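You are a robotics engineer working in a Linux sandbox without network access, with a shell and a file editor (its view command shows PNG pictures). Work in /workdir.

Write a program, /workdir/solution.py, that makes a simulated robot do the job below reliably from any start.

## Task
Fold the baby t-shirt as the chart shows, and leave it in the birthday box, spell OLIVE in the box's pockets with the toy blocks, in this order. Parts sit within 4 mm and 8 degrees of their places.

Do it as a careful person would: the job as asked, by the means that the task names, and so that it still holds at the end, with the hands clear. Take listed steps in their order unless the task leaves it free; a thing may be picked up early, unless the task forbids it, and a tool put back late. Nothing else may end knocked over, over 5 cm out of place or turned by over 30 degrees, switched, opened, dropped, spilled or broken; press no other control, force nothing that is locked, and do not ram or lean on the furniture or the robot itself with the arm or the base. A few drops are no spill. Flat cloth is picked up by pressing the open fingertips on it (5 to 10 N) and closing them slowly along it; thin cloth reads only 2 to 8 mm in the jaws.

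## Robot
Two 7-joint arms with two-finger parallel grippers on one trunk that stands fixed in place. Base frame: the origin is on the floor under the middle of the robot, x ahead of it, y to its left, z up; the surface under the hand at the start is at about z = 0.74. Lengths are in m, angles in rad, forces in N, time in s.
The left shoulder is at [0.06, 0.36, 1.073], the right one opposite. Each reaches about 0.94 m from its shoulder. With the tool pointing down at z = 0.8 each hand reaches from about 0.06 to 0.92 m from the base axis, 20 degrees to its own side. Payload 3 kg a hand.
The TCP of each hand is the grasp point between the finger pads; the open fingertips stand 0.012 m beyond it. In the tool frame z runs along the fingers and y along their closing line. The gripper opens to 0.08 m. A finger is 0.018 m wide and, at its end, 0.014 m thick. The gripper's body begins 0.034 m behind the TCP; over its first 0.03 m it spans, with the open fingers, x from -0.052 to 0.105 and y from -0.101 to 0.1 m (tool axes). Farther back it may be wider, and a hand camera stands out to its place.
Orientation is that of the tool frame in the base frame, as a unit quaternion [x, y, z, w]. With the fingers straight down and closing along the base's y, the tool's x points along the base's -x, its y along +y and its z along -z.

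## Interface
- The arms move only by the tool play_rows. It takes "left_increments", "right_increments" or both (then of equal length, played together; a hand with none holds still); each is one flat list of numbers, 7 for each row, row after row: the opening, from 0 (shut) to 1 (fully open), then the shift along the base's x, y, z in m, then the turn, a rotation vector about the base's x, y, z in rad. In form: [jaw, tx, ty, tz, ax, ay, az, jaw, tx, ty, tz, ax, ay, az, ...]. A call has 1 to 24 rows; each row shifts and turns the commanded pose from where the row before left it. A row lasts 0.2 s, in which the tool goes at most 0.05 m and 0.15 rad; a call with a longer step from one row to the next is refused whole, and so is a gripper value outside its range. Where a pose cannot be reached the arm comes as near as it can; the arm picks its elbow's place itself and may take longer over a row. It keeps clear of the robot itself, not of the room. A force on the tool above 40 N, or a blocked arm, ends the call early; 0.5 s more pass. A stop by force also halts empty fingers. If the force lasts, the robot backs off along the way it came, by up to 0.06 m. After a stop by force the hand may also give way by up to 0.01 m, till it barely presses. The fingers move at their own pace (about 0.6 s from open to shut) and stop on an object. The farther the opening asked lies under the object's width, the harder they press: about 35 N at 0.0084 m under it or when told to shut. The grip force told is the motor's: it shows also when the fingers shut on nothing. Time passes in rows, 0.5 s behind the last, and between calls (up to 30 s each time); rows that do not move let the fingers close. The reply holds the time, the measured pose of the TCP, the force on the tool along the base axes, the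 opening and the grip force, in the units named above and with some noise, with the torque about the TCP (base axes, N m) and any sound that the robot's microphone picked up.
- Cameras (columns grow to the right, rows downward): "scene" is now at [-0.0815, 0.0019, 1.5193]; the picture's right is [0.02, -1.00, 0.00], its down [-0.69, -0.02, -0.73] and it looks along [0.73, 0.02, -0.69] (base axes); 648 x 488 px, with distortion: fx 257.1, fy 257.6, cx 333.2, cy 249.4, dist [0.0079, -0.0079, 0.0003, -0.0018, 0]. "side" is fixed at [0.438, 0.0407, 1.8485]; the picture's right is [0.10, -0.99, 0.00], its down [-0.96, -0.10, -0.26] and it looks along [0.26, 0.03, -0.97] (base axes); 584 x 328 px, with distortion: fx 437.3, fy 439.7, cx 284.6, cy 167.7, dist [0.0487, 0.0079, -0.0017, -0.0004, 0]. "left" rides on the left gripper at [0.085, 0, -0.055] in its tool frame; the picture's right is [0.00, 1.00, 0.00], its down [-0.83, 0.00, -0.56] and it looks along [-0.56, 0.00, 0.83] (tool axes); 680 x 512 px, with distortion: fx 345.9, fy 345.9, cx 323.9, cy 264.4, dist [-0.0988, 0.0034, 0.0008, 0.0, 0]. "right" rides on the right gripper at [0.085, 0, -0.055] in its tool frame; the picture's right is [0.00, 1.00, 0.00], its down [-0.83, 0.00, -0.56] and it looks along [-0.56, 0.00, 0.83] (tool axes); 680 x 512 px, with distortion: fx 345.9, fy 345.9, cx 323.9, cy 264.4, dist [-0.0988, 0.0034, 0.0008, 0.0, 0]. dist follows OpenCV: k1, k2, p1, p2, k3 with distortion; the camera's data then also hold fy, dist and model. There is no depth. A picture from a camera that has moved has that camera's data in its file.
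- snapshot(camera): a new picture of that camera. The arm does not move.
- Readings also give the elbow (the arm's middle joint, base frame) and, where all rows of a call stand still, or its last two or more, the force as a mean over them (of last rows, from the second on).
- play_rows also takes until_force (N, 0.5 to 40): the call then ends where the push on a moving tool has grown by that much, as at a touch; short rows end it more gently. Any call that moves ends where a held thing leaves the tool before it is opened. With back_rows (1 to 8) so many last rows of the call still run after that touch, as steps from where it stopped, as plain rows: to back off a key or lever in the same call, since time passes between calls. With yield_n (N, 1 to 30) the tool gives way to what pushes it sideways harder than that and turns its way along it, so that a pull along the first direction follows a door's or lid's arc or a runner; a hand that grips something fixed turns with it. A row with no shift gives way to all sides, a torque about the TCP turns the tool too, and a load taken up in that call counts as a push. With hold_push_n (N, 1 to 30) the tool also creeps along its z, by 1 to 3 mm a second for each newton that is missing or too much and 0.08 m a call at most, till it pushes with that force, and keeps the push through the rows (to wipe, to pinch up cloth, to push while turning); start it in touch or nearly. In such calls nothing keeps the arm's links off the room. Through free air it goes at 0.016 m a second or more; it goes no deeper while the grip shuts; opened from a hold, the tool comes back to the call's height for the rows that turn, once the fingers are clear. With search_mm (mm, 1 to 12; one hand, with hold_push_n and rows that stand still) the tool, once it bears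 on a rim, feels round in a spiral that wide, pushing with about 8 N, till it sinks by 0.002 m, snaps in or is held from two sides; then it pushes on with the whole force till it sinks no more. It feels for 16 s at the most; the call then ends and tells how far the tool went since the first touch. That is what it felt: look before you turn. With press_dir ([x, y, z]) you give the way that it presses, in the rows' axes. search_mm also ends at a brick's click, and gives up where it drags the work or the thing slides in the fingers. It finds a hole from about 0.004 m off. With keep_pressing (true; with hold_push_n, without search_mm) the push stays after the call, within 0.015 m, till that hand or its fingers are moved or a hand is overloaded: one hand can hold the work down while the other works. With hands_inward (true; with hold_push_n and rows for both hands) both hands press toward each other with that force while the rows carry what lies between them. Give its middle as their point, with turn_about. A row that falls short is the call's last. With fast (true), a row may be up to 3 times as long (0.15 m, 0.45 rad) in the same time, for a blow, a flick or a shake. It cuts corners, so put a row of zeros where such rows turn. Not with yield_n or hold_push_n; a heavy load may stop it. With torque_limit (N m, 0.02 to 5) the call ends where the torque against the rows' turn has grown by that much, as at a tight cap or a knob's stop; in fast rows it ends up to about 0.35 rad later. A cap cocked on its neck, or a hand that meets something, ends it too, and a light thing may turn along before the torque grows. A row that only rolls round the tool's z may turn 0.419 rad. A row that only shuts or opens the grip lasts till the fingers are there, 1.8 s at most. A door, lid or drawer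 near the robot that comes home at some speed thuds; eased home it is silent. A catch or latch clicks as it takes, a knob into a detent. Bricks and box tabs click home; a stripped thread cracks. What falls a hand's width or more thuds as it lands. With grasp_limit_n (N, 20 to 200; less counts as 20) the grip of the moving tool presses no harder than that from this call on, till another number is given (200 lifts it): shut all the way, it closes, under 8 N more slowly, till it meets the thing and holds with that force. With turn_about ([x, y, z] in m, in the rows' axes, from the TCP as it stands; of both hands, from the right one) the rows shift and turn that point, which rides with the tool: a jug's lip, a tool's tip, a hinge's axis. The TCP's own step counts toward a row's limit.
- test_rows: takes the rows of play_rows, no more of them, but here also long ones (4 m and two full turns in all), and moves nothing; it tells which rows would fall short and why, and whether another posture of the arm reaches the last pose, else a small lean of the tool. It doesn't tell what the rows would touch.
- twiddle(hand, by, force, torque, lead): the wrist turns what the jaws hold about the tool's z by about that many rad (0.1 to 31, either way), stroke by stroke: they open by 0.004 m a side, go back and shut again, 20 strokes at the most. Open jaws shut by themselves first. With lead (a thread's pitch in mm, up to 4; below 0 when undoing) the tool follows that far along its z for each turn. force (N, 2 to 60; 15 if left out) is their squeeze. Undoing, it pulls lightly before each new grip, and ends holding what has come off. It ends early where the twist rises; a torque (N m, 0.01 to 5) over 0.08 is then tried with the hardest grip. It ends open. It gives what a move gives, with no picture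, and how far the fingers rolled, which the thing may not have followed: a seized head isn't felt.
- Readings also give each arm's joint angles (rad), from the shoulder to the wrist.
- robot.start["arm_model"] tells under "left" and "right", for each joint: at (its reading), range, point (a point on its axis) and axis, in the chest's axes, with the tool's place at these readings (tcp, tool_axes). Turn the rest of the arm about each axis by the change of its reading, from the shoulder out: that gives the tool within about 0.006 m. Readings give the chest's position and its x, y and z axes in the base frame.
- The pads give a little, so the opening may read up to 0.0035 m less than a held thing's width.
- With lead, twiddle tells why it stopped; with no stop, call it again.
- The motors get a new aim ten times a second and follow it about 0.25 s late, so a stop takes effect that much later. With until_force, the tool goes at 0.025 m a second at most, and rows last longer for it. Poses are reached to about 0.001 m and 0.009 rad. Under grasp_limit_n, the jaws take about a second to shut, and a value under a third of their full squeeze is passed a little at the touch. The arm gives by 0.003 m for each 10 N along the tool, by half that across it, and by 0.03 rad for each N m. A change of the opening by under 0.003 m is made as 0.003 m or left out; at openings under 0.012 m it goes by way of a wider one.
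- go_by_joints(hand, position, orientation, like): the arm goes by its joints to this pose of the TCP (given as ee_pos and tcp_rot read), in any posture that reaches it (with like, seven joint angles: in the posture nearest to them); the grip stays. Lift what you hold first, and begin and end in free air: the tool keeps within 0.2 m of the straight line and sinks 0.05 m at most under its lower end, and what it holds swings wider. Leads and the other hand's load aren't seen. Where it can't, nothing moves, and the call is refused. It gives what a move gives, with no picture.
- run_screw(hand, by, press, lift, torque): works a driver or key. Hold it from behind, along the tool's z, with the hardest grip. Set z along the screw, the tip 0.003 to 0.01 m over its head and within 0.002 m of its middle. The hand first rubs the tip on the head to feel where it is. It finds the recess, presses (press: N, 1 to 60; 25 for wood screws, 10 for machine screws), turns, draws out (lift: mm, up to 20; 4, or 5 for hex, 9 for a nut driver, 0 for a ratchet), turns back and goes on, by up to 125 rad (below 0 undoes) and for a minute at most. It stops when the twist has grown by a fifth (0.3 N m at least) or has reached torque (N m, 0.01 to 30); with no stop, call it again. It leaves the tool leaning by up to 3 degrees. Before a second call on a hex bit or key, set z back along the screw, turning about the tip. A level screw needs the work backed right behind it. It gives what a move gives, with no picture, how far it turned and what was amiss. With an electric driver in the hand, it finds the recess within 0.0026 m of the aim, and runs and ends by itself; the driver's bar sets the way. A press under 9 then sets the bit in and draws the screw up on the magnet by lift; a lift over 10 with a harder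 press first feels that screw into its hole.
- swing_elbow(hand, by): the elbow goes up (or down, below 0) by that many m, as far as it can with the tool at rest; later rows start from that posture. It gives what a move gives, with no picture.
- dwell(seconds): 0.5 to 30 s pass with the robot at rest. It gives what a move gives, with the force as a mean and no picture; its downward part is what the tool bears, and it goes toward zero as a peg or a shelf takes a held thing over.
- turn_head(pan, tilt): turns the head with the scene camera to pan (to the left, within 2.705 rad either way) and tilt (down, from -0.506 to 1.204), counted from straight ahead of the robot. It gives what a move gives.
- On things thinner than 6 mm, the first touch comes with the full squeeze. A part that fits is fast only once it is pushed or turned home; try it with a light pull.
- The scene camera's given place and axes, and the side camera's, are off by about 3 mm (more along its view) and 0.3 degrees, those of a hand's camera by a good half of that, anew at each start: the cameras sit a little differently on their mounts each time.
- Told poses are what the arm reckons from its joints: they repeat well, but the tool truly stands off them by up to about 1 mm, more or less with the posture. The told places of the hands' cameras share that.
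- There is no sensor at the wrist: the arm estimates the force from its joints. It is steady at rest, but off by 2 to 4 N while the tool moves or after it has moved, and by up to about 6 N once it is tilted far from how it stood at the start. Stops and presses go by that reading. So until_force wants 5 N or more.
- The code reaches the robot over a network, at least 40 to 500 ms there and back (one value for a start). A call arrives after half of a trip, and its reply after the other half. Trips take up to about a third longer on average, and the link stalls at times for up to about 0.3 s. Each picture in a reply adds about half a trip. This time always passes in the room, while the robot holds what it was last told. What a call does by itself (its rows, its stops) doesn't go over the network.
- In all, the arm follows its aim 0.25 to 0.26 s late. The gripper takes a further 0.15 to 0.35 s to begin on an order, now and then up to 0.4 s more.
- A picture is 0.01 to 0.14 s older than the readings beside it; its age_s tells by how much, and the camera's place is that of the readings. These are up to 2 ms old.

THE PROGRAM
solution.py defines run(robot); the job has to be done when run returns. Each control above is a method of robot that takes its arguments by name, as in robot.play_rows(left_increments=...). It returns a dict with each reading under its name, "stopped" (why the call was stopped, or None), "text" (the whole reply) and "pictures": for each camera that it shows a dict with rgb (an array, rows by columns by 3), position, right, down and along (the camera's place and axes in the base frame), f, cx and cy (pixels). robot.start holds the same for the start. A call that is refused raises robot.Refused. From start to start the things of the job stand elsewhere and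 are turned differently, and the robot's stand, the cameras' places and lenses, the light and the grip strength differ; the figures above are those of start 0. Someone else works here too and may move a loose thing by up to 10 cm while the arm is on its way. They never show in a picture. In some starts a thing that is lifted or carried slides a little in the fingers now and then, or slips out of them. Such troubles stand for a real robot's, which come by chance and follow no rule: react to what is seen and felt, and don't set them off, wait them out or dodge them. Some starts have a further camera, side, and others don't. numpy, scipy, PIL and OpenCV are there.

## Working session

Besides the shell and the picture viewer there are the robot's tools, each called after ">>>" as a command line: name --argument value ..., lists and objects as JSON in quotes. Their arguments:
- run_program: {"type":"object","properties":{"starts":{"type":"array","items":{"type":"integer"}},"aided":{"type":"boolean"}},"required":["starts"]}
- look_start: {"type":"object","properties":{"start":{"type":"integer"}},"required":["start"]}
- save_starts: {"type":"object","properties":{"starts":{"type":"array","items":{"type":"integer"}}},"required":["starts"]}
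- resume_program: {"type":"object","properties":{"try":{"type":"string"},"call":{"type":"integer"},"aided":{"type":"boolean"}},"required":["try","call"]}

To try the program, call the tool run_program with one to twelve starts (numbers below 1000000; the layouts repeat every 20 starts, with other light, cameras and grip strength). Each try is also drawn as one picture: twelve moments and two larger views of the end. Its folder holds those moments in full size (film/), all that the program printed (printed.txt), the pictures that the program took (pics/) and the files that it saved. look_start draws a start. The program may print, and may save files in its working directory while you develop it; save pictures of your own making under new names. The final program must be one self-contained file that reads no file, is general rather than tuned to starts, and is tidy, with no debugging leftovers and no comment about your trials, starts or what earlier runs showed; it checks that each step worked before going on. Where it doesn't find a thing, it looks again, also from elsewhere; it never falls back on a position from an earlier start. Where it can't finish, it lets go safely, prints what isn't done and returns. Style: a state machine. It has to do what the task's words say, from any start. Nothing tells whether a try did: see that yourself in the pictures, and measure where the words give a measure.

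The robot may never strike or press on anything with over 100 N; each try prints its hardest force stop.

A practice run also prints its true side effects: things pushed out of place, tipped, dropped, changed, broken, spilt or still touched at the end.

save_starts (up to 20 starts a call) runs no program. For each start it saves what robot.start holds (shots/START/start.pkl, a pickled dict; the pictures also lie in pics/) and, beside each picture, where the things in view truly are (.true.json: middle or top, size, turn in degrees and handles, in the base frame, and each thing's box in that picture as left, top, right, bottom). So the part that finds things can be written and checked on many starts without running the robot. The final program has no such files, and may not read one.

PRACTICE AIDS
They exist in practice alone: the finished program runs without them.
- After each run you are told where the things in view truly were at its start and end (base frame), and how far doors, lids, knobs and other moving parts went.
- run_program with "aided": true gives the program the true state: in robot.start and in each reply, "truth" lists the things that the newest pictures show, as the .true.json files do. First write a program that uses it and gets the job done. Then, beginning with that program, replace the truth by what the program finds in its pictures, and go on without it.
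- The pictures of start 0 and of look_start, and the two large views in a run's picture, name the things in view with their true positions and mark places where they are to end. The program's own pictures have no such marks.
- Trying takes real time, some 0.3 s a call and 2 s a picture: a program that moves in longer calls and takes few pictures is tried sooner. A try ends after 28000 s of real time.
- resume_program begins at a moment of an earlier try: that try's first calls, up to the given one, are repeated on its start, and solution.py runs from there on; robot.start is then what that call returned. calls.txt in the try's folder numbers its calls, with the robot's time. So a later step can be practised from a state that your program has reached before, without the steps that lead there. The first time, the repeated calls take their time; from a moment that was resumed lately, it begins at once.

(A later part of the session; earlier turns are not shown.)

```bash
cd /workdir && cat src/f_blocks.py
```

```text
# ---------------------------------------------------------------- spelling the name

BELOW_TOP, HOVER, CARRY = 0.005, 0.08, 0.84
UPRIGHT_REACH, FARTHEST, WRIST_RANGE = 0.783, 0.872, 140
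BLOCK_OPENING = 0.56
BLOCK_EDGE = along_polygon(BLOCK / 2 * np.array([[1, 1], [1, -1], [-1, -1], [-1, 1], [1, 1]]))
BOX_EDGE = along_polygon(np.array([[BOX_BACK, BOX_SIDE], [BOX_BACK, -BOX_SIDE], [BOX_FRONT, -BOX_SIDE],
                                   [BOX_FRONT, BOX_SIDE], [BOX_BACK, BOX_SIDE]]))

Grasp = namedtuple("Grasp", "hand pose opening")


def wrist_twist(hand, place, yaw):
    return abs(yaw - easy_yaw(hand, place))


class SpellName(Machine):
    """The left hand brings each block to the middle of the table; the right hand sets it into its pocket."""

    MOST_STEPS, MOST_TROUBLES = 110, 14

    def __init__(self, arms, room):
        super().__init__(arms, room)
        self.blocks = {}
        self.seated = set()
        self.letter = NAME[0]
        self.first_look = room.heap[1] + 0.27

    def rest(self, hand):
        return pose((0.5, min(0.42 * SIDE[hand], self.room.box.origin[1] - 0.1) if hand == "right" else 0.42), 0.98, 0)

    def pocket(self, letter):
        return self.room.box.world(POCKETS[NAME.index(letter)])

    # -- planning

    def obstacles(self, letter):
        """Points on the edges of all that stands as high as the fingertips when they take this block."""
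        tips = self.blocks[letter].top - BELOW_TOP - 0.014
        edges = [b.frame.world(BLOCK_EDGE) for n, b in self.blocks.items() if n != letter and b.top > tips]
        return np.concatenate(edges + [self.room.box.world(BOX_EDGE) if RIM > tips else np.full((1, 2), 9.0)])

    def clearance(self, letter, grasp):
        """The gap between the things around and the open fingers, or the body of a leaning hand."""
        u, v = Frame(grasp.pose[:2], grasp.pose[3]).local(self.obstacles(letter)).T
        gap = np.maximum(np.abs(u) - 0.012, np.abs(v) - grasp.opening * FULL_OPENING / 2 - 0.018).min()
        if np.linalg.norm(grasp.pose[4:]) > 15:
            gap = min(gap, np.maximum(np.abs(u - 0.075) - 0.055, np.abs(v) - 0.105).min())
        return gap

    def upright_grasp(self, letter, hand, angle):
        """The grasp from straight above, turned by an angle from the block's letter."""
        block = self.blocks[letter]
        yaw = wrapped(block.frame.angle + angle, easy_yaw(hand, block.frame.origin))
        return Grasp(hand, pose(block.frame.origin, block.top - BELOW_TOP, yaw), BLOCK_OPENING)

    def far_grasp(self, letter, hand):
        """The grasp with the arm stretched out; the jaws turn the block square as they shut."""
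        frame = self.blocks[letter].frame
        back = SHOULDER[hand][:2] - frame.origin
        short = np.clip(np.linalg.norm(back) - FARTHEST, 0.0, 0.016)
        yaw = wrapped(angle_of(back), easy_yaw(hand, frame.origin))
        width = BLOCK * np.abs(heading(yaw - frame.angle)).sum()
        place = frame.origin + short * unit(back)
        return Grasp(hand, in_reach(hand, pose(place, ON_TABLE - 0.007, yaw)), (width + 0.014) / FULL_OPENING)

    def best_grasp(self, letter, turn=0.0):
        """The grasp with room for the fingers, and for the wrist to turn the block by so much."""
        block = self.blocks[letter]
        hand = min(HANDS, key=lambda h: distance_from(h, block.frame.origin))
        if distance_from(hand, block.frame.origin) > UPRIGHT_REACH and block.top == ON_TABLE:
            return self.far_grasp(letter, hand)

        def worth(grasp):
            twist = max(wrist_twist(hand, grasp.pose, grasp.pose[3]), wrist_twist(hand, self.middle(), grasp.pose[3] + turn))
            return min(self.clearance(letter, grasp), 0.008) - twist * 2e-5 - 0.1 * (twist > WRIST_RANGE)

        return max((self.upright_grasp(letter, hand, angle) for angle in (0, 90, 180, 270)), key=worth)

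    def ready(self, letter):
        """Whether the right hand can take this block as its pocket needs it."""
        block, grasp = self.blocks[letter], self.upright_grasp(letter, "right", 90)
        return (block.letter_up and block.top == ON_TABLE and distance_from("right", grasp.pose) < UPRIGHT_REACH
                and wrist_twist("right", grasp.pose, grasp.pose[3]) < WRIST_RANGE and self.clearance(letter, grasp) > 0)

    def middle(self):
        return np.array([self.room.edge + 0.14, 0.0])

    def free_spot(self, letter, room):
        """A place that both hands reach, with so much room around it or else the most."""
        spots = [self.middle() + (x, y) for x in np.arange(-0.05, 0.1, 0.01) for y in np.arange(-0.2, 0.2, 0.01)]
        spots = np.array([spot for spot in spots if not over_box(self.room.box, spot)
                          and max(distance_from(h, spot) for h in HANDS) < UPRIGHT_REACH - 0.015])
        taken = [b.frame.world(BLOCK_EDGE) for n, b in self.blocks.items() if n != letter]
        gaps = cKDTree(np.concatenate(taken + [self.room.box.world(BOX_EDGE)])).query(spots)[0]
        return spots[np.argmax(np.minimum(gaps, room) - 0.1 * np.linalg.norm(spots - self.middle(), axis=1))]

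    # -- looking

    def visit(self, hand, goal, jaw=None):
        """Takes a hand to a pose, and the other one out of its way."""
        self.arms.rise(HANDS, CARRY)
        other = HANDS[hand == "left"]
        if np.linalg.norm(self.arms.pose(other)[:2] - goal[:2]) < 0.3:
            self.arms.go(other, self.rest(other), exact=False)
        self.arms.move({hand: [goal], other: [self.rest(other)]}, jaw={hand: jaw})

    def note(self, block):
        letter = block.letter
        if letter in "OI":
            before = self.blocks[letter].frame.angle if letter in self.blocks else self.room.box.angle
            block = block._replace(frame=Frame(block.frame.origin, wrapped(block.frame.angle, before, 180)))
        self.blocks[letter] = block
        print("    saw", letter, block.frame.origin, block.frame.angle, block[2:])

    def look_closely(self, grasp):
        """Looks at the block from above its grasp, and tells whether it lies as was thought."""
        before = self.blocks[self.letter]
        self.visit(grasp.hand, raised(grasp.pose, HOVER), jaw=1.0)
        sightings = find_blocks(self.arms.picture(grasp.hand), self.letter, before.frame.origin, 0.13, self.room.box)
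        found = best_sightings(sightings, [b for b in self.blocks.values() if b is not before])
        if not found:
            raise Trouble(f"the {self.letter} is no longer where it was")
        block = found[0]
        self.note(block)
        turn = wrapped(block.frame.angle - before.frame.angle, 0, 360 if block.letter_up else 90)
        return (np.linalg.norm(block.frame.origin - before.frame.origin) < 0.015 and abs(turn) < 15
                and block.letter_up == before.letter_up)

    def sits_in_pocket(self, picture, letter, slack):
        guess = Frame(self.pocket(letter), self.room.box.angle)
        block = refine_top(picture, match_top(picture, guess, IN_POCKET, letter, 10))
        turn = wrapped(block.frame.angle - guess.angle, 0, 180 if letter in "OI" else 360)
        print("    seat", letter, (block.frame.origin - guess.origin) * 1000, turn, block[2:])
        if not (block.letter_up and block.likeness > 0.72 and abs(turn) < 5
                and np.linalg.norm(block.frame.origin - guess.origin) < slack):
            return False
        self.blocks[letter] = block
        return True

    # -- handling blocks

    def holds_block(self, hand):
        return self.arms.grip(hand) > 5 and 0.024 < self.arms.width(hand) < 0.048

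    def take(self, grasp):
        """Grasps the block and lifts it; gives the pose at which it was grasped."""
        hand = grasp.hand
        self.arms.go(hand, raised(grasp.pose, 0.022), jaw=grasp.opening, step=0.02)
        if self.arms.go(hand, grasp.pose, until_force=12):
            raise Trouble("the fingers came down on something")
        self.arms.set_jaws([hand], 0.0)
        held = self.arms.pose(hand)
        print("    took", (held - grasp.pose) * [1000, 1000, 1000, 1, 1, 1], held[3:], self.arms.width(hand), self.arms.grip(hand))
        if not self.holds_block(hand):
            raise Trouble("the jaws did not shut on a block")
        self.arms.go(hand, at_height(held, max(CARRY, held[2] + 0.05)))
        return held

    def set_down(self, hand, goal):
        self.arms.go(hand, at_height(goal, self.arms.pose(hand)[2]), raised(goal, 0.016))
        if not self.holds_block(hand):
            raise Slipped("the block has left the jaws")
        self.arms.go(hand, raised(goal, -0.003), until_force=6)
        print("    down", self.arms.pose(hand) - goal)
        self.arms.set_jaws([hand], self.arms.width(hand) / FULL_OPENING + 0.2)
        self.arms.rise([hand], CARRY)

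    def shift_block(self, turn, room):
        """Carries the block to a free spot and turns it on the way."""
        letter, grasp = self.letter, self.best_grasp(self.letter, turn)
        block, leaning = self.blocks[letter], grasp.pose[4:].any()
        spot = self.free_spot(letter, 0.14 if leaning else room)
        held = self.take(grasp)
        if leaning:
            turn = wrapped(held[3] - block.frame.angle, 0, 90)
        z = held[2] - (block.top - ON_TABLE)
        self.set_down(grasp.hand, pose(spot, z, held[3] + (0 if leaning else turn), held[4:]))
        self.blocks[letter] = block._replace(frame=Frame(spot, block.frame.angle + turn), top=ON_TABLE)

    def letter_side(self, hand):
        """The way that a tipped block's letter faces; if no side shows it, any side will do."""
        frame = self.blocks[self.letter].frame
        sides = [wrapped(frame.angle + 90 * k, 180) for k in range(4)]
        for first in (0, 2):
            yaw = min((wrapped(sides[first] + 180 + aside, easy_yaw(hand, frame.origin)) for aside in (20, 45, 70)),
                      key=lambda y: max(wrist_twist(hand, frame.origin, y), 125) + 0.01 * abs(wrapped(y - frame.angle - 45, 0, 90)))
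            self.visit(hand, pose(frame.origin - 0.025 * heading(yaw), 0.83, yaw), jaw=1.0)
            picture = self.arms.picture(hand)
            for side in sides[first:first + 2]:
                if shows_letter(picture, self.blocks[self.letter], side):
                    return side
        return min(sides, key=lambda side: abs(side - 180))

    def recover(self, state):
        for hand in filter(self.holds_block, HANDS):
            try:
                self.arms.rise([hand], CARRY)
                self.set_down(hand, pose(self.free_spot(self.letter, 0.07), ON_TABLE - BELOW_TOP, self.arms.pose(hand)[3]))
            except Trouble as trouble:
                print("   ", trouble)
        self.arms.let_go()
        return self.survey

    # -- states

    def survey(self):
        """Finds the box, the blocks that sit in their pockets, and the other blocks."""
        def unsure(letter):
            enough = 0.78 if count > 2 else 0.93
            return letter not in self.seated and (letter not in self.blocks or trust(self.blocks[letter]) < enough)

        self.visit("right", camera_pose(self.room.box.world([BOX_MIDDLE - 0.065, 0]), 1.08, 0, 16), jaw=1.0)
        picture = self.room.look_at_box([k for k, n in enumerate(NAME) if n not in self.seated])
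        self.blocks = {}
        self.seated = {n for n in NAME if self.sits_in_pocket(picture, n, 0.006 if n in self.seated else 0.003)}
        seated, sightings = dict(self.blocks), []
        looks = [("left", 0.64, self.first_look, 0), ("right", 0.64, 0.0, 0), ("left", 0.66, 0.55, 0),
                 ("right", 0.66, -0.6, 0), ("left", 0.75, 0.3, -90), ("right", 0.75, -0.3, 90), None]
        for count, look in enumerate(looks):
            for letter in filter(unsure, NAME):
                sightings += find_blocks(picture, letter, (0.75, picture["position"][1]), (0.24, 0.34), self.room.box)
            self.blocks = dict(seated)
            for block in best_sightings(sightings, seated.values()):
                self.note(block)
            if look is None or not any(map(unsure, NAME)):
                break
            hand, x, y, yaw = look
            self.visit(hand, camera_pose((x, y), 1.1, yaw, 12), jaw=1.0)
            picture = self.arms.picture(hand)
        return self.choose if set(self.blocks) - self.seated else None

    def choose(self):
        """Picks the next letter, or first a block that is in its way."""
        loose = [n for n in NAME if n in self.blocks and n not in self.seated]
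        if not loose:
            return self.survey
        strays = [n for n in loose if self.blocks[n].top > ON_TABLE]
        others = sorted((n for n in loose[1:] if not self.ready(n)),
                        key=lambda n: np.linalg.norm(self.blocks[n].frame.origin - self.blocks[loose[0]].frame.origin))
        free = [n for n in loose[:1] + others if self.ready(n) or self.clearance(n, self.best_grasp(n)) > 0]
        self.letter = (strays + free + loose)[0]
        print("    letter", self.letter)
        block = self.blocks[self.letter]
        if self.ready(self.letter):
            return self.insert
        at_hand = block.top == ON_TABLE and np.linalg.norm(block.frame.origin - self.middle()) < 0.16
        return self.roll if at_hand and not block.letter_up else self.fetch

    def fetch(self):
        """Brings the block to the middle of the table, with its letter upright."""
        def turn():
            block = self.blocks[self.letter]
            return wrapped(self.room.box.angle - block.frame.angle, 0, 360 if block.letter_up else 90)

        if self.look_closely(self.best_grasp(self.letter, turn())):
            self.shift_block(turn(), 0.08)
        return self.choose

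    def roll(self):
        """Turns a tipped block's letter toward the robot, and then up."""
        hand = self.best_grasp(self.letter).hand
        if not self.look_closely(self.best_grasp(self.letter)):
            return self.choose
        self.shift_block(180 - self.letter_side(hand), 0.14)
        hand = self.best_grasp(self.letter).hand
        if not self.look_closely(self.upright_grasp(self.letter, hand, 90 * round((180 - self.blocks[self.letter].frame.angle) / 90))):
            return self.choose
        block = self.blocks[self.letter]
        yaw = wrapped(block.frame.angle, 180, 90) - 360 * (hand == "left")
        grasp = Grasp(hand, pose(block.frame.origin + 0.006 * heading(yaw), 0.763, yaw, 45 * heading(yaw)), BLOCK_OPENING)
        self.arms.go(hand, raised(grasp.pose, 0.06))
        self.take(grasp)
        self.set_down(hand, pose(block.frame.origin, 0.77, yaw, -24 * heading(yaw)))
        return self.survey

    def insert(self):
        """Sets the block into its pocket, and looks whether it sits there."""
        letter, arms = self.letter, self.arms
        if not self.look_closely(self.upright_grasp(letter, "right", 90)):
            return self.choose
        held = self.take(self.upright_grasp(letter, "right", 90))
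        in_hand = Frame(held[:2], held[3]).local(self.blocks[letter].frame.origin)[0]
        above_foot = held[2] - TABLE
        yaw = self.room.box.angle + 90
        arms.go("right", pose(self.pocket(letter) + 0.02 * heading(yaw), 0.85, yaw))
        first = NAME.index(letter)
        empty = [k for k in range(first, min(first + 2, len(NAME))) if NAME[k] not in self.seated]
        box, clearness = fit_pockets(arms.picture("right"), self.room.box, empty, 0.008, 0.0004)
        print("    pockets", box.origin, box.angle, clearness)
        if clearness < 0.1:
            raise Trouble("the pocket is not where it was")
        self.room.box, yaw = box, box.angle + 90
        goal = pose(self.pocket(letter) - in_hand * heading(yaw), RIM + above_foot, yaw)
        lean = in_reach("right", raised(goal, POCKET_FLOOR - RIM))[4:]
        goal = pose(goal[:2] + above_foot * np.radians(lean), goal[2], yaw, lean)
        arms.go("right", at_height(goal, 0.84), raised(goal, 0.009), step=0.02)
        print("    over", (arms.pose("right") - goal) * [1000, 1000, 1000, 1, 1, 1], lean)
        arms.go("right", raised(goal, 0.005))
        print("    over", (arms.pose("right") - goal) * [1000, 1000, 1000, 1, 1, 1])
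        arms.go("right", raised(goal, POCKET_FLOOR - RIM), until_force=6)
        print("    touch", (arms.pose("right") - goal) * [1000, 1000, 1000, 1, 1, 1])
        if arms.pose("right")[2] > goal[2] - 0.005:
            arms.set_jaws(["right"], 0.0, 0.0, hold_push_n=8, search_mm=4)
            print("    felt", (arms.pose("right") - goal) * [1000, 1000, 1000, 1, 1, 1], arms.reading["text"][:300])
        if arms.pose("right")[2] > goal[2] - 0.003:
            raise Trouble("the block does not go into its pocket")
        arms.set_jaws(["right"], 0.52)
        arms.go("right", at_height(arms.pose("right"), 0.82), pose(self.pocket(letter), 0.87, yaw))
        if not self.sits_in_pocket(arms.picture("right"), letter, 0.003):
            raise Trouble("the block does not sit in its pocket")
        self.seated.add(letter)
        return self.choose
```

```bash
cd /workdir && cat wrap_shirt.py exp035.py; echo ----; cat st.py; echo ----; cat pl.py; echo ---; cat fin3.py; echo ---; cat fake4.py | head -80; ls
```

```text
# ---- experiment wrapper
import time, traceback, builtins
_log=open('log.txt','w')
np.set_printoptions(precision=4,suppress=True,linewidth=200)
def print(*a):
    _log.write(' '.join(f'{x:.4f}' if isinstance(x,float) else str(x) for x in a)+'\n'); _log.flush()
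IDS= {0: [0.6577, -0.0452, 1.0077], 1: [0.6605, -0.153, 1.0781], 2: [0.5659, -0.1448, 1.0394], 3: [0.5265, -0.13, 1.0866], 4: [0.5378, -0.1067, 1.015], 5: [0.6299, -0.1142, 1.0629], 6: [0.6469, -0.1997, 1.0478], 7: [0.5886, -0.1674, 1.0523], 8: [0.6442, -0.1307, 1.0904], 9: [0.5019, -0.229, 1.0721], 10: [0.4821, -0.0498, 1.0445], 11: [0.6222, -0.1398, 1.0833], 12: [0.6463, -0.1083, 1.0255], 13: [0.5315, -0.1118, 1.0808], 14: [0.6714, -0.1139, 1.0905], 15: [0.48, -0.0727, 1.0371], 16: [0.6711, -0.1308, 1.0329], 17: [0.4089, -0.039, 1.0803], 18: [0.5803, -0.1012, 1.0886], 19: [0.5134, -0.0854, 0.9853]}
IDS.update({29:[0.5908, -0.3212, 1.0407],49:[0.5285, -0.2181, 1.0253]})
SHIRT_LOG=True
def sid(robot):
    p=np.array(robot.start['right_ee_pos'])
    return min(IDS,key=lambda k:np.linalg.norm(p-IDS[k]))
class Spy:
    def __init__(s,robot): s.r=robot; s.start=robot.start; s.Refused=robot.Refused; s.truth=None; s.last=robot.start; s.n=0
    def __getattr__(s,n):
        def f(**k):
            r=getattr(s.r,n)(**k); s.n+=1
            try:
                if 'left_ee_pos' in r: s.last=r
                if r.get('stopped') and 'as much as was asked' not in r['stopped']: print('    STOP',s.n,r['stopped'][:110])
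                if r.get('truth'):
                    s.truth=r['truth']
                    if n=='snapshot' and k['camera']!='scene':
                        for t in r['truth']:
                            if 'block' in t['name'] and np.linalg.norm(np.array(t['centre'][:2])-s.last[k['camera']+'_ee_pos'][:2])<0.04: print('      tb',t['name'][:3],t['centre'],t['yaw']+90,t['tilt'])
                            if 'birth' in t['name'] and 'centre' in t and k['camera']=='right': print('      tbox',t.get('centre'),t.get('yaw'))
                            if 'shirt' in t['name'] and SHIRT_LOG and str(t)!=getattr(s,'__dict__').get('seen'): s.seen=str(t); print('      truth',{k:t[k] for k in ('top_z','own_corners','lies_open','neck','size') if k in t})
            except Exception as e: print('spy',repr(e))
            return r
        return f
class Slipper(Spy):
    """opens one hand in the middle of a lift"""
    plan=None
    def __getattr__(s,n):
        f=Spy.__getattr__(s,n)
        if n!='play_rows': return f
        def g(**k):
            if s.plan and s.plan[0](k):
                _,hand,row=s.plan; s.plan=None
                r=f(**{a:v[:7*row] for a,v in k.items()})
                r=f(**{hand+'_increments':[0.5,0,0,0,0,0,0]*3}); r=f(**{hand+'_increments':[0,0,0,0,0,0,0]})
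                return dict(r,stopped='test: the held thing left the tool',**{hand+'_width':0.0})
            return f(**k)
        return g
def run(robot):
    k=sid(robot); t0=time.time(); F=FoldShirt
    mode={1:'lift',4:'lift',7:'lift',8:'lift',9:'lift',11:'lift',12:'box',13:'box',14:'peel',15:'hem',16:'near',17:'far'}[k]
    hand=HANDS[k%2]; nth=(0,1,2)[k//2%3]; row=(4,9)[k//6%2]
    print('exp',k,mode,hand,nth,row)
    try:
        spy=Slipper(robot); arms=Arms(spy); room=Room(arms); job=FoldShirt(arms,room); v=job.visits
        def stop(*a): raise KeyError('spread')
        if mode=='lift':
            spy.plan=(lambda kw: job.layouts==nth and len(job.havens)==2 and abs(job.havens['left'][0]-room.edge-0.28)<1e-6,hand,row)
            job.MOST_STEPS=22; job.fold_side=stop
        if mode=='box': job.REDO_ALL=1
        if mode=='peel': spy.plan=(lambda kw: v['turn_packet'] and len(job.havens)==1,'right',9)
        if mode=='hem': spy.plan=(lambda kw: v['turn_strip'] and len(job.havens)==2 and len(kw.get('left_increments',[]))>7*9,'left',5)
        if mode=='near': spy.plan=(lambda kw: v['draw_in'] and len(job.havens)==2,'left',4)
        if mode=='far': spy.plan=(lambda kw: v['spread']>v['turn_shirt'] and len(job.havens)==2,'right',4)
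        if mode!='lift':
            job.MOST_STEPS=42; fs=job.fold_side
            job.fold_side=lambda *a: stop() if v['untangle'] else fs(*a)
        job.MOST_TROUBLES=5
        job.run(job.open_heap)
    except Exception: print(traceback.format_exc()[-150:])
    print('real',time.time()-t0)
----
import o,re,sys
for d in o.runs(sys.argv[1]):
    out=''
    for l in open(d+'/log.txt'):
        l=l.rstrip()
        m=re.match(r'\d+ s: (\w+)',l)
        if l.startswith('exp'): out=l+' |'
        elif m: out+=' '+m[1].replace('turn_shirt','ts').replace('open_wide','OW').replace('take_side','TS').replace('spread','sp').replace('gather','G')
        elif l.startswith('    flat'): out+='(%d)'%(float(l.split(']')[1].split()[1])*100)
        elif l.startswith('    ends'): out+='(%d)'%(float(l.split()[-1])*1000)
        elif l.startswith('    pinch') and len(sys.argv)>2: out+='<'+','.join('%d'%round(float(w)*1e4) for w in re.findall(r"\), ([\d.e-]+),",l))+'>'
        elif re.match(r'    (STOP|pinch|hem|side|band|box|final|neck|tuck|  |saw|seat|letter|took|down|pockets|over|touch)',l) or l.startswith('real'): pass
        elif l.startswith('    '): out+=' ['+l.strip()[:50]+']'
        elif 'Error' in l or 'Trouble' in l: out+=' !!'+l[:90]
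    print(out,'\n')
----
import o,re,sys,numpy as np,cv2, vis as S
# per try: measures of strip, packet before and after the flip; pictures to v/a.png
ims=[]; mode=sys.argv[2] if len(sys.argv)>2 else 'f'
def arr(s): return np.array(s.split(),float)
for d in o.runs(sys.argv[1]):
    k=d.split('start')[-1]; L=open(d+'/log.txt').read().split('\n'); t=None; out=''; st=''
    if len(sys.argv)>3 and k not in sys.argv[3].split(','): continue
    fs=[f for f in o.pics(d) if 'scene' not in f]; n=0; looks=[]
    for l in L:
        if l.startswith('exp'): out=l[4:].replace('(','').replace(')','')[:48]+'\n  '
        if re.match(r'\d+ s: ',l): st=l.split(': ')[1]
        if 'own_corners' in l: t=eval(l.split('truth')[1])
        if re.match(r'    (flat|band|box)',l): n+=1
        if l.startswith('    pinch') and st=='turn_packet': out+=' b%d'%round(float(re.search(r"\), ([0-9.]+),",l)[1])*1e4)
        if l.startswith('    pat'): out+=' p%d'%round(float(l.split()[1])*1e3-740)
        m=re.match(r'\s*(band|final) \[(.*?)\] (\S+) length (\S+) widths \[(.*?)\]',l)
        if m:
            fr=S.Frame(arr(m[2]),float(m[3])); W=arr(m[5])*1e3; looks.append((fr,fs[min(n,len(fs)-1)],float(m[4]),t,m[1]))
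            out+=' | L%d W%d/%d/%d'%(float(m[4])*1e3,W[:2].max(),W[2:5].max(),W[-1])
            if m[1]=='final': out+=' B%d'%(float(l.split()[-1])*1e3)
            if t: out+=' n%+d t%d'%(fr.local(t['neck'][:2])[1]*1e3,t['top_z']*1e3-740)
    print(out)
    if not looks: continue
    for fr,f,ln,t,kind in ([looks[-1]] if mode=='f' else [looks[i] for i in eval(mode)]):
        h=0.19 if ln>0.25 else 0.11; res=0.0006 if mode=='f' else 0.0008
        U,V=np.meshgrid(np.arange(h,-h,-res),np.arange(0.105,-0.105,-res),indexing='ij'); P=fr.world(np.stack([U,V],-1))
        im=S.colours_at(o.load(f),np.dstack([P,0*U+0.756]))[:,:,::-1]; im=cv2.convertScaleAbs(im,alpha=1.6,beta=-40).copy()
        ims.append(o.lab(im,k))
o.mont(ims,4 if mode=='f' else 6)
---
import o,sys,cv2,numpy as np,glob
# last hand picture of runs a..b in the box
ims=[]
for r in range(int(sys.argv[1]),int(sys.argv[2])+1):
  for d in o.runs('%03d'%r):
    k=d.split('start')[-1]; fs=[f for f in o.pics(d) if 'right' in f]
    if not fs: continue
    y=-0.2*(int(k)%20==9); res=0.0007
    im=o.ortho(o.load(fs[-1]),x0=0.56,x1=0.82,y0=-0.41+y,y1=-0.16+y,res=res,z=0.757,grid=False)
    ims.append(o.lab(cv2.convertScaleAbs(im,alpha=1.5,beta=-30),f'{r} s{k}'))
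o.mont(ims,4)
---
"""dry run of the whole job with scripted sight"""
import sys,pickle,json,glob,numpy as np,o
from scipy.spatial.transform import Rotation as Rot
import solution as S
VERB=len(sys.argv)>2
class Fake:
    class Refused(Exception): pass
    def __init__(s,k):
        global W
        W=s; s.start=pickle.load(open(f'shots/{k}/start.pkl','rb')); s.st=dict(s.start); s.st['stopped']=None; s.st['text']=''
        f=glob.glob(f'/workdir/shots/{k}/pics/*scene*.true.json'); t=json.load(open(f[0])); t=t if isinstance(t,list) else t.get('things',t)
        C=dict(zip(('red','orange','green','blue','purple'),'OLIVE'))
        s.B={C[x['name'].split()[0]]:[np.array(x['centre']),Rot.from_euler('z',x['yaw']+90,degrees=True)] for x in t if 'block' in x['name']}
        s.held={}; s.box=S.Frame((0.841,-0.3-0.2*(k%20==9)),0); s.n=0
    def play_rows(s,left_increments=None,right_increments=None,**kw):
        for h,rows in (('left',left_increments),('right',right_increments)):
            if not rows: continue
            rows=np.array(rows).reshape(-1,7); assert len(rows)<=24
            p=np.array(s.st[h+'_ee_pos']); q=Rot.from_quat(s.st[h+'_tcp_rot'])
            for r in rows:
                assert 0<=r[0]<=1 and np.linalg.norm(r[1:4])<=0.05 and np.linalg.norm(r[4:])<=0.15,(h,r)
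                if r[0]==0 and h not in s.held:
                    for L,(c,R) in s.B.items():
                        if np.linalg.norm(c-p)<0.025: s.held[h]=(L,q.inv().apply(c-p),q.inv()*R)
                if r[0]>0.4 and h in s.held:
                    L=s.held.pop(h)[0]; c,R=s.B[L]; M=R.as_matrix(); i=np.argmax(np.abs(M[2])); up=M[:,i]*np.sign(M[2,i]); ax=np.cross(up,[0,0,1])
                    s.B[L]=[np.array([*c[:2],0.778 if S.over_box(s.box,c[:2]) else 0.756]),Rot.from_rotvec(S.unit(ax)*np.arcsin(np.linalg.norm(ax)))*R]
                p=p+r[1:4]; q=Rot.from_rotvec(r[4:])*q
                if h in s.held: L,d,R=s.held[h]; s.B[L]=[p+q.apply(d),q*R]
            s.st[h+'_ee_pos']=p.round(4).tolist(); s.st[h+'_tcp_rot']=q.as_quat().tolist(); s.st[h+'_width']=0.031 if h in s.held else max(0.003,r[0]*0.08); s.st[h+'_grip_force']=30 if r[0]==0 else 0
        s.st["time_s"]+=0.5+0.2*len(left_increments or right_increments)/7
        a=S.Arms.__new__(S.Arms); a.reading=s.st
        for h in S.HANDS:
            if S.wrist_twist(h,a.pose(h),a.pose(h)[3])>150: S.print('TWIST',h,a.pose(h))
        if VERB: S.print('         ',f"{s.st['time_s']:.1f}",a.pose('left').round(3),a.pose('right').round(3),kw or '')
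        return dict(s.st)
    def dwell(s,seconds): return dict(s.st)
    def snapshot(s,camera): return {'pictures':{camera:o.load('runs/002_start0/pics/007_left.png') if camera=='left' and s.n==0 else dict(o.load('runs/013_start5/pics/085_right.png'),position=np.array(s.st[camera+'_ee_pos']))}}
def block(L):
    c,R=W.B[L]; M=R.as_matrix(); up=M[2,2]>0.9; a=M[:,0] if abs(M[2,0])<0.5 else M[:,1]
    return S.Block(L,S.Frame(c[:2],S.angle_of(a)),S.ON_TABLE if c[2]<0.76 else S.IN_POCKET,up,0.9)
S.mount_error=lambda p:np.zeros(3)
S.find_blocks=lambda pic,L,near,half,box: [block(L)] if (np.abs(W.B[L][0][:2]-near)<half).all() else []
S.find_box=lambda *a:W.box
S.fit_pockets=lambda *a:(W.box,0.3)
S.match_top=lambda pic,g,top,L,slack:block(L)
S.refine_top=lambda pic,b:b
S.shows_letter=lambda pic,b,out: W.B[b.letter][1].apply([0,0,1])[:2]@S.heading(out)>0.9
def poly(fr,c): c=np.array(c,float); return fr.world(S.along_polygon(np.vstack([c,c[:1]]),0.001))
H=S.SHIRT_HALF; real=S.shirt_outline; init=S.FoldShirt.__init__
def ini(self,*a):
    init(self,*a); W.job=self
S.FoldShirt.__init__=ini
def outline(pic,near,z,*a):
    if a: return real(pic,near,z,*a)
    j=W.job; v=j.visits; l=j.lane; W.n+=1
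    if not v['spread']: return real(pic,(0.77,0.1),0.748)+(0,l-0.045)
    if not v['draw_in']:
        far=H*[1,-1]
        if v['spread']<2: far=far.copy(); far[-2,1]=-0.09
        j.room.edge=0.52
        return poly(S.Frame((0.62,l+0.18),100) if v['spread']>v['turn_shirt'] else S.Frame((0.735,l+0.18),92),np.vstack([H,far[::-1]]))
    if not v['check_strip']:
        fr=S.Frame((0.62,l+0.18),100) if v['draw_in']==1 else S.Frame((0.728,l+0.18),92)
        return poly(fr,np.vstack([H,[[-0.34,-0.073],[-0.022,-0.075],[0,-0.042]]]))
    if not v['turn_packet']: return poly(S.Frame(j.middle,j.axis),[[0.17,0.042],[0.148,0.075],[-0.17,0.068],[-0.17,-0.068],[0.148,-0.075],[0.17,-0.042]])
    return poly(S.Frame(j.middle,j.axis),[[0.09,0.042],[0.07,0.075+0.012*(v['check']==1)],[-0.09,0.075],[-0.09,-0.075],[0.07,-0.075],[0.09,-0.042]])
S.shirt_outline=outline
S.table_edge=lambda *a:0.52
S.print_middle=lambda p,ol,z: S.middle_of(ol) if W.job.visits['spread']==2 or W.job.visits['check'] else None
for k in eval(sys.argv[1]): S.run(Fake(k))
__pycache__
bites.py
bl.py
bt.py
e_shirt_013.py
e_shirt_016.py
e_shirt_022.py
e_shirt_024.py
e_shirt_026.py
e_shirt_032.py
e_shirt_033.py
exp009.py
exp010.py
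exp013.py
exp014.py
exp016.py
exp017.py
exp022.py
exp023.py
exp024.py
exp025.py
exp026.py
exp032.py
exp033.py
exp034.py
exp035.py
expflip.py
exppeel.py
expres.py
fake.py
fake2.py
fake3.py
fake4.py
fake5.py
fake6.py
fin.py
fin2.py
fin3.py
fl.sh
fl2.py
flat.pkl
lg.py
lib0.py
lib1.py
lib2.py
lib3.py
log.txt
m.py
mk.sh
nk.py
o.py
pics
pk.py
pk2.py
pl.py
pv.py
runs
rv.sh
seq.py
seq9.py
shots
sk.py
sm.py
solution.py
sp.py
src
st.py
start0
summ.py
t1.py
t10.py
t11.py
t12.py
t13.py
t14.py
t2.py
t3.py
t4.py
t5.py
t6.py
t7.py
t8.py
t9.py
tb1.py
tb2.py
tb3.py
tb4.py
tb5.py
tb6.py
tb7.py
tf1.py
tf2.py
tf3.py
tp.py
ts1.py
tv.py
v
vis.py
wrap_shirt.py
```

```bash
cd /workdir && cat src/cc_block_vision.py; awk 'length>120 {print FILENAME": "FNR": "length}' src/*.py | wc -l; python3 -m pyflakes --version 2>&1 | head -1; ls runs | tail -3; cat runs/035_start17/printed.txt | head -20
```

```text
# ---------------------------------------------------------------- seeing the blocks

NAME = "OLIVE"
HUES = {"O": -3, "L": 22, "I": 120, "V": 218, "E": 280}
HUE_SPREAD = {"O": 19, "L": 16, "I": 30, "V": 20, "E": 30}
LEAST_SATURATION = {"O": 0.44, "L": 0.46, "I": 0.26, "V": 0.33, "E": 0.18}
BLOCK = 0.032
ON_TABLE, IN_POCKET = TABLE + BLOCK, POCKET_FLOOR + BLOCK
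UP = np.array([0.0, 0.0, 1.0])

Block = namedtuple("Block", "letter frame top letter_up likeness")


def grid(count):
    """A square of points a millimetre apart."""
    line = (np.arange(count) - (count - 1) / 2) * 0.001
    return np.stack(np.meshgrid(line, line, indexing="ij"), -1)


def face_pattern(mark):
    """The white on a block's face: its border, and a letter that stands along u or the dot of the other faces."""
    u, v = np.moveaxis(grid(128), -1, 0) * 250
    tall = np.abs(u) < 9.5
    marks = {"O": (np.hypot(u, v) < 8.2) & (np.hypot(u / 5.2, v / 4.2) > 1),
             "L": tall & (np.abs(v) < 7.2) & ((v > 2.8) | (u < -6.2)),
             "I": tall & (np.abs(v) < 2.3),
             "V": tall & (np.abs(np.abs(v) - 0.36 * (u + 9.4)) < 2.1),
             "E": tall & (np.abs(v) < 7.4) & ((v > 3.1) | (np.abs(u) > 6.1) | (np.abs(u) < 1.5)),
             ".": np.hypot(u, v) < 4.5}
    out = np.maximum(np.abs(u), np.abs(v))
    white = marks[mark] + 0.55 * (out > 13.3) - 0.15 * (out > 15)
    return cv2.resize(cv2.GaussianBlur(white.astype(np.float32), (0, 0), 3.2), (32, 32), interpolation=cv2.INTER_AREA)


PATTERNS = {mark: face_pattern(mark) for mark in NAME + "."}


def face_colours(picture, middle, u, v, slack=0):
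    return colours_at(picture, np.asarray(middle) + grid(32 + 2 * slack) @ np.array([u, v]))


def top_face(frame, top):
    return [*frame.origin, top], [*frame.u, 0], [*frame.v, 0]


def side_face(frame, top):
    """The side of a block that faces along its frame's u."""
    return [*frame.world([BLOCK / 2, 0]), top - BLOCK / 2], UP, [*-frame.v, 0]


def match_face(picture, face, letter, slack):
    """Searches a face's plane for the letter or a dot; gives likeness, whether it is the letter, turn and offset."""
    white = face_colours(picture, *face, slack).min(-1)
    matches = []
    for mark, quarters in [(letter, k) for k in range(4)] + [(".", 0)]:
        scores = cv2.matchTemplate(white, np.rot90(PATTERNS[mark], quarters).copy(), cv2.TM_CCOEFF_NORMED)
        cell = np.unravel_index(np.argmax(scores), scores.shape)
        matches.append((float(scores[cell]), mark == letter, 90 * quarters, (np.array(cell) - slack) * 0.001))
    return max(matches, key=lambda match: match[0])


def match_top(picture, frame, top, letter, slack):
    likeness, lettered, turn, offset = match_face(picture, top_face(frame, top), letter, slack)
    return Block(letter, Frame(frame.world(offset), wrapped(frame.angle + turn)), top, lettered, likeness)


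def along_sight(picture, point, z):
    """Where the line of sight through a point meets a height."""
    camera = np.asarray(picture["position"])
    return (camera + (point - camera) * (camera[2] - z) / (camera[2] - point[2]))[:2]


def match_side(picture, place, outward, top, letter, slack):
    """A block from its side near a place. This finds one that shows its bare underside too."""
    middle, u, v = face = side_face(Frame(place - BLOCK / 2 * heading(outward), outward), top)
    likeness, _, _, offset = match_face(picture, face, letter, slack)
    place = along_sight(picture, middle + offset @ np.array([u, v]), middle[2])
    return Block(letter, Frame(place - BLOCK / 2 * heading(outward), outward), top, False, likeness)


def refine_top(picture, block):
    pattern = PATTERNS[block.letter if block.letter_up else "."]

    def frame_of(x):
        return Frame(block.frame.origin + 0.001 * x[:2], block.frame.angle + 3 * x[2])

    def unlikeness(x):
        white = face_colours(picture, *top_face(frame_of(x), block.top)).min(-1)
        return -cv2.matchTemplate(white, pattern, cv2.TM_CCOEFF_NORMED).item()

    best = minimize(unlikeness, np.zeros(3), method="Nelder-Mead",
                    options={"initial_simplex": np.eye(4, 3), "xatol": 0.05, "fatol": 1e-3})
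    return match_top(picture, frame_of(best.x), block.top, block.letter, 0)


def refine_side(picture, block):
    place, angles = block.frame.world([BLOCK / 2, 0]), block.frame.angle + np.arange(-9, 10)
    return likeliest([match_side(picture, place, angle, block.top, block.letter, 3) for angle in angles])[0]


def likeliest(blocks, count=1):
    return sorted(blocks, key=lambda block: -block.likeness)[:count]


def hue_and_saturation(colours):
    hsv = cv2.cvtColor((colours / 255).astype(np.float32), cv2.COLOR_RGB2HSV)
    return hsv[..., 0], hsv[..., 1] * np.minimum(1, hsv[..., 2] / 0.2)


def colour_peaks(view, letter, count=5):
    """The places that stand out the most in a letter's colour."""
    hue, saturation = hue_and_saturation(view.image)
    layer = (saturation * np.exp(-(wrapped(hue - HUES[letter]) / 22) ** 2)).astype(np.float32)
    layer = cv2.GaussianBlur(layer, (0, 0), 0.009 / view.pixel) - cv2.GaussianBlur(layer, (0, 0), 0.025 / view.pixel)
    peaks = (layer == cv2.dilate(layer, np.ones((15, 15)))) & (layer > 0.015) & view.seen
    return view.places[peaks][np.argsort(-layer[peaks])[:count]]


def ground_colour(picture, face):
    """Hue and saturation of a face's ground, against the white of its mark: light and shade drop out."""
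    black = 0.8 * np.percentile(picture["rgb"][::4, ::4].reshape(-1, 3), 0.5, axis=0)
    colours, out = np.maximum(face_colours(picture, *face) - black, 1), np.abs(grid(32)).max(-1)
    inner = colours[out < 0.009]
    white = inner[np.argsort(inner.min(-1))[-25:]].mean(0)
    ground = np.median(colours[np.abs(out - 0.011) < 0.001], axis=0)
    return [x.item() for x in hue_and_saturation(200 * ground[None, None] / white)]


def has_colour(picture, face, letter):
    hue, saturation = ground_colour(picture, face)
    return saturation > LEAST_SATURATION[letter] and abs(wrapped(hue - HUES[letter])) < HUE_SPREAD[letter]


def has_border(picture, face):
    """Whether bare wood shows along all four sides of a face; a tile on the chart has no such frame."""
    white = face_colours(picture, *face).min(-1)
    ground = np.median(white[np.abs(np.abs(grid(32)).max(-1) - 0.011) < 0.001])
    border = min(np.median(np.rot90(white, k)[:3, 4:-4].max(0)) for k in range(4))
    return border - ground > 0.04 * (white.max() - ground)


def over_box(box, place, margin=0.0):
    u, v = box.local(place)
    return BOX_FRONT - margin < u < BOX_BACK + margin and abs(v) < BOX_SIDE + margin


def find_blocks(picture, letter, near, half, box):
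    """All that looks like the block of a letter, on the table or anywhere in the box."""
    def plausible(block):
        return block.likeness > 0.5 and over_box(box, block.frame.origin, 0.005) == (block.top > ON_TABLE)

    found = []
    for peak in colour_peaks(TopView(picture, ON_TABLE, near, half, 0.002), letter):
        peak, tops, sides = np.append(peak, ON_TABLE), [], []
        heights = [ON_TABLE, *(IN_POCKET + 0.005 * np.arange(-3, 4))] if over_box(box, peak[:2], 0.06) else [ON_TABLE]
        facing = angle_of(np.asarray(picture["position"]) - peak)
        for top in heights:
            tops += [match_top(picture, Frame(along_sight(picture, peak, top), angle), top, letter, 22)
                     for angle in range(0, 90, 10)]
            sides += [match_side(picture, along_sight(picture, peak, top - BLOCK / 2), facing + angle, top, letter, 14)
                      for angle in range(-50, 51, 10)]
        tops = [refine_top(picture, b) for b in likeliest(filter(plausible, tops), 3)]
        sides = [refine_side(picture, b) for b in likeliest(filter(plausible, sides), 2)]
        found += [b for b in tops if has_colour(picture, top_face(b.frame, b.top), letter)
                  and (b.likeness > 0.8 or has_border(picture, top_face(b.frame, b.top)))]
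        found += [b for b in sides if has_colour(picture, side_face(b.frame, b.top), letter)]
    return [b for b in found if b.likeness > 0.68]


def trust(block):
    """A letter on top says more than a dot, which four faces have."""
    return block.likeness + 0.15 * block.letter_up


def best_sightings(sightings, known):
    """The most trusted sighting of each letter that is not yet known; no two blocks can share a place."""
    blocks = list(known)
    for block in sorted(sightings, key=trust, reverse=True):
        if all(block.letter != b.letter and np.linalg.norm(block.frame.origin - b.frame.origin) > 0.025 for b in blocks):
            blocks.append(block)
    return blocks[len(known):]


def shows_letter(picture, block, outward):
    """Whether the letter is on the side of a tipped block that faces this way."""
    likeness, lettered = match_face(picture, side_face(Frame(block.frame.origin, outward), block.top), block.letter, 4)[:2]
    return lettered and likeness > 0.5
26
python3.13: No module named pyflakes
035_start7
035_start8
035_start9
```

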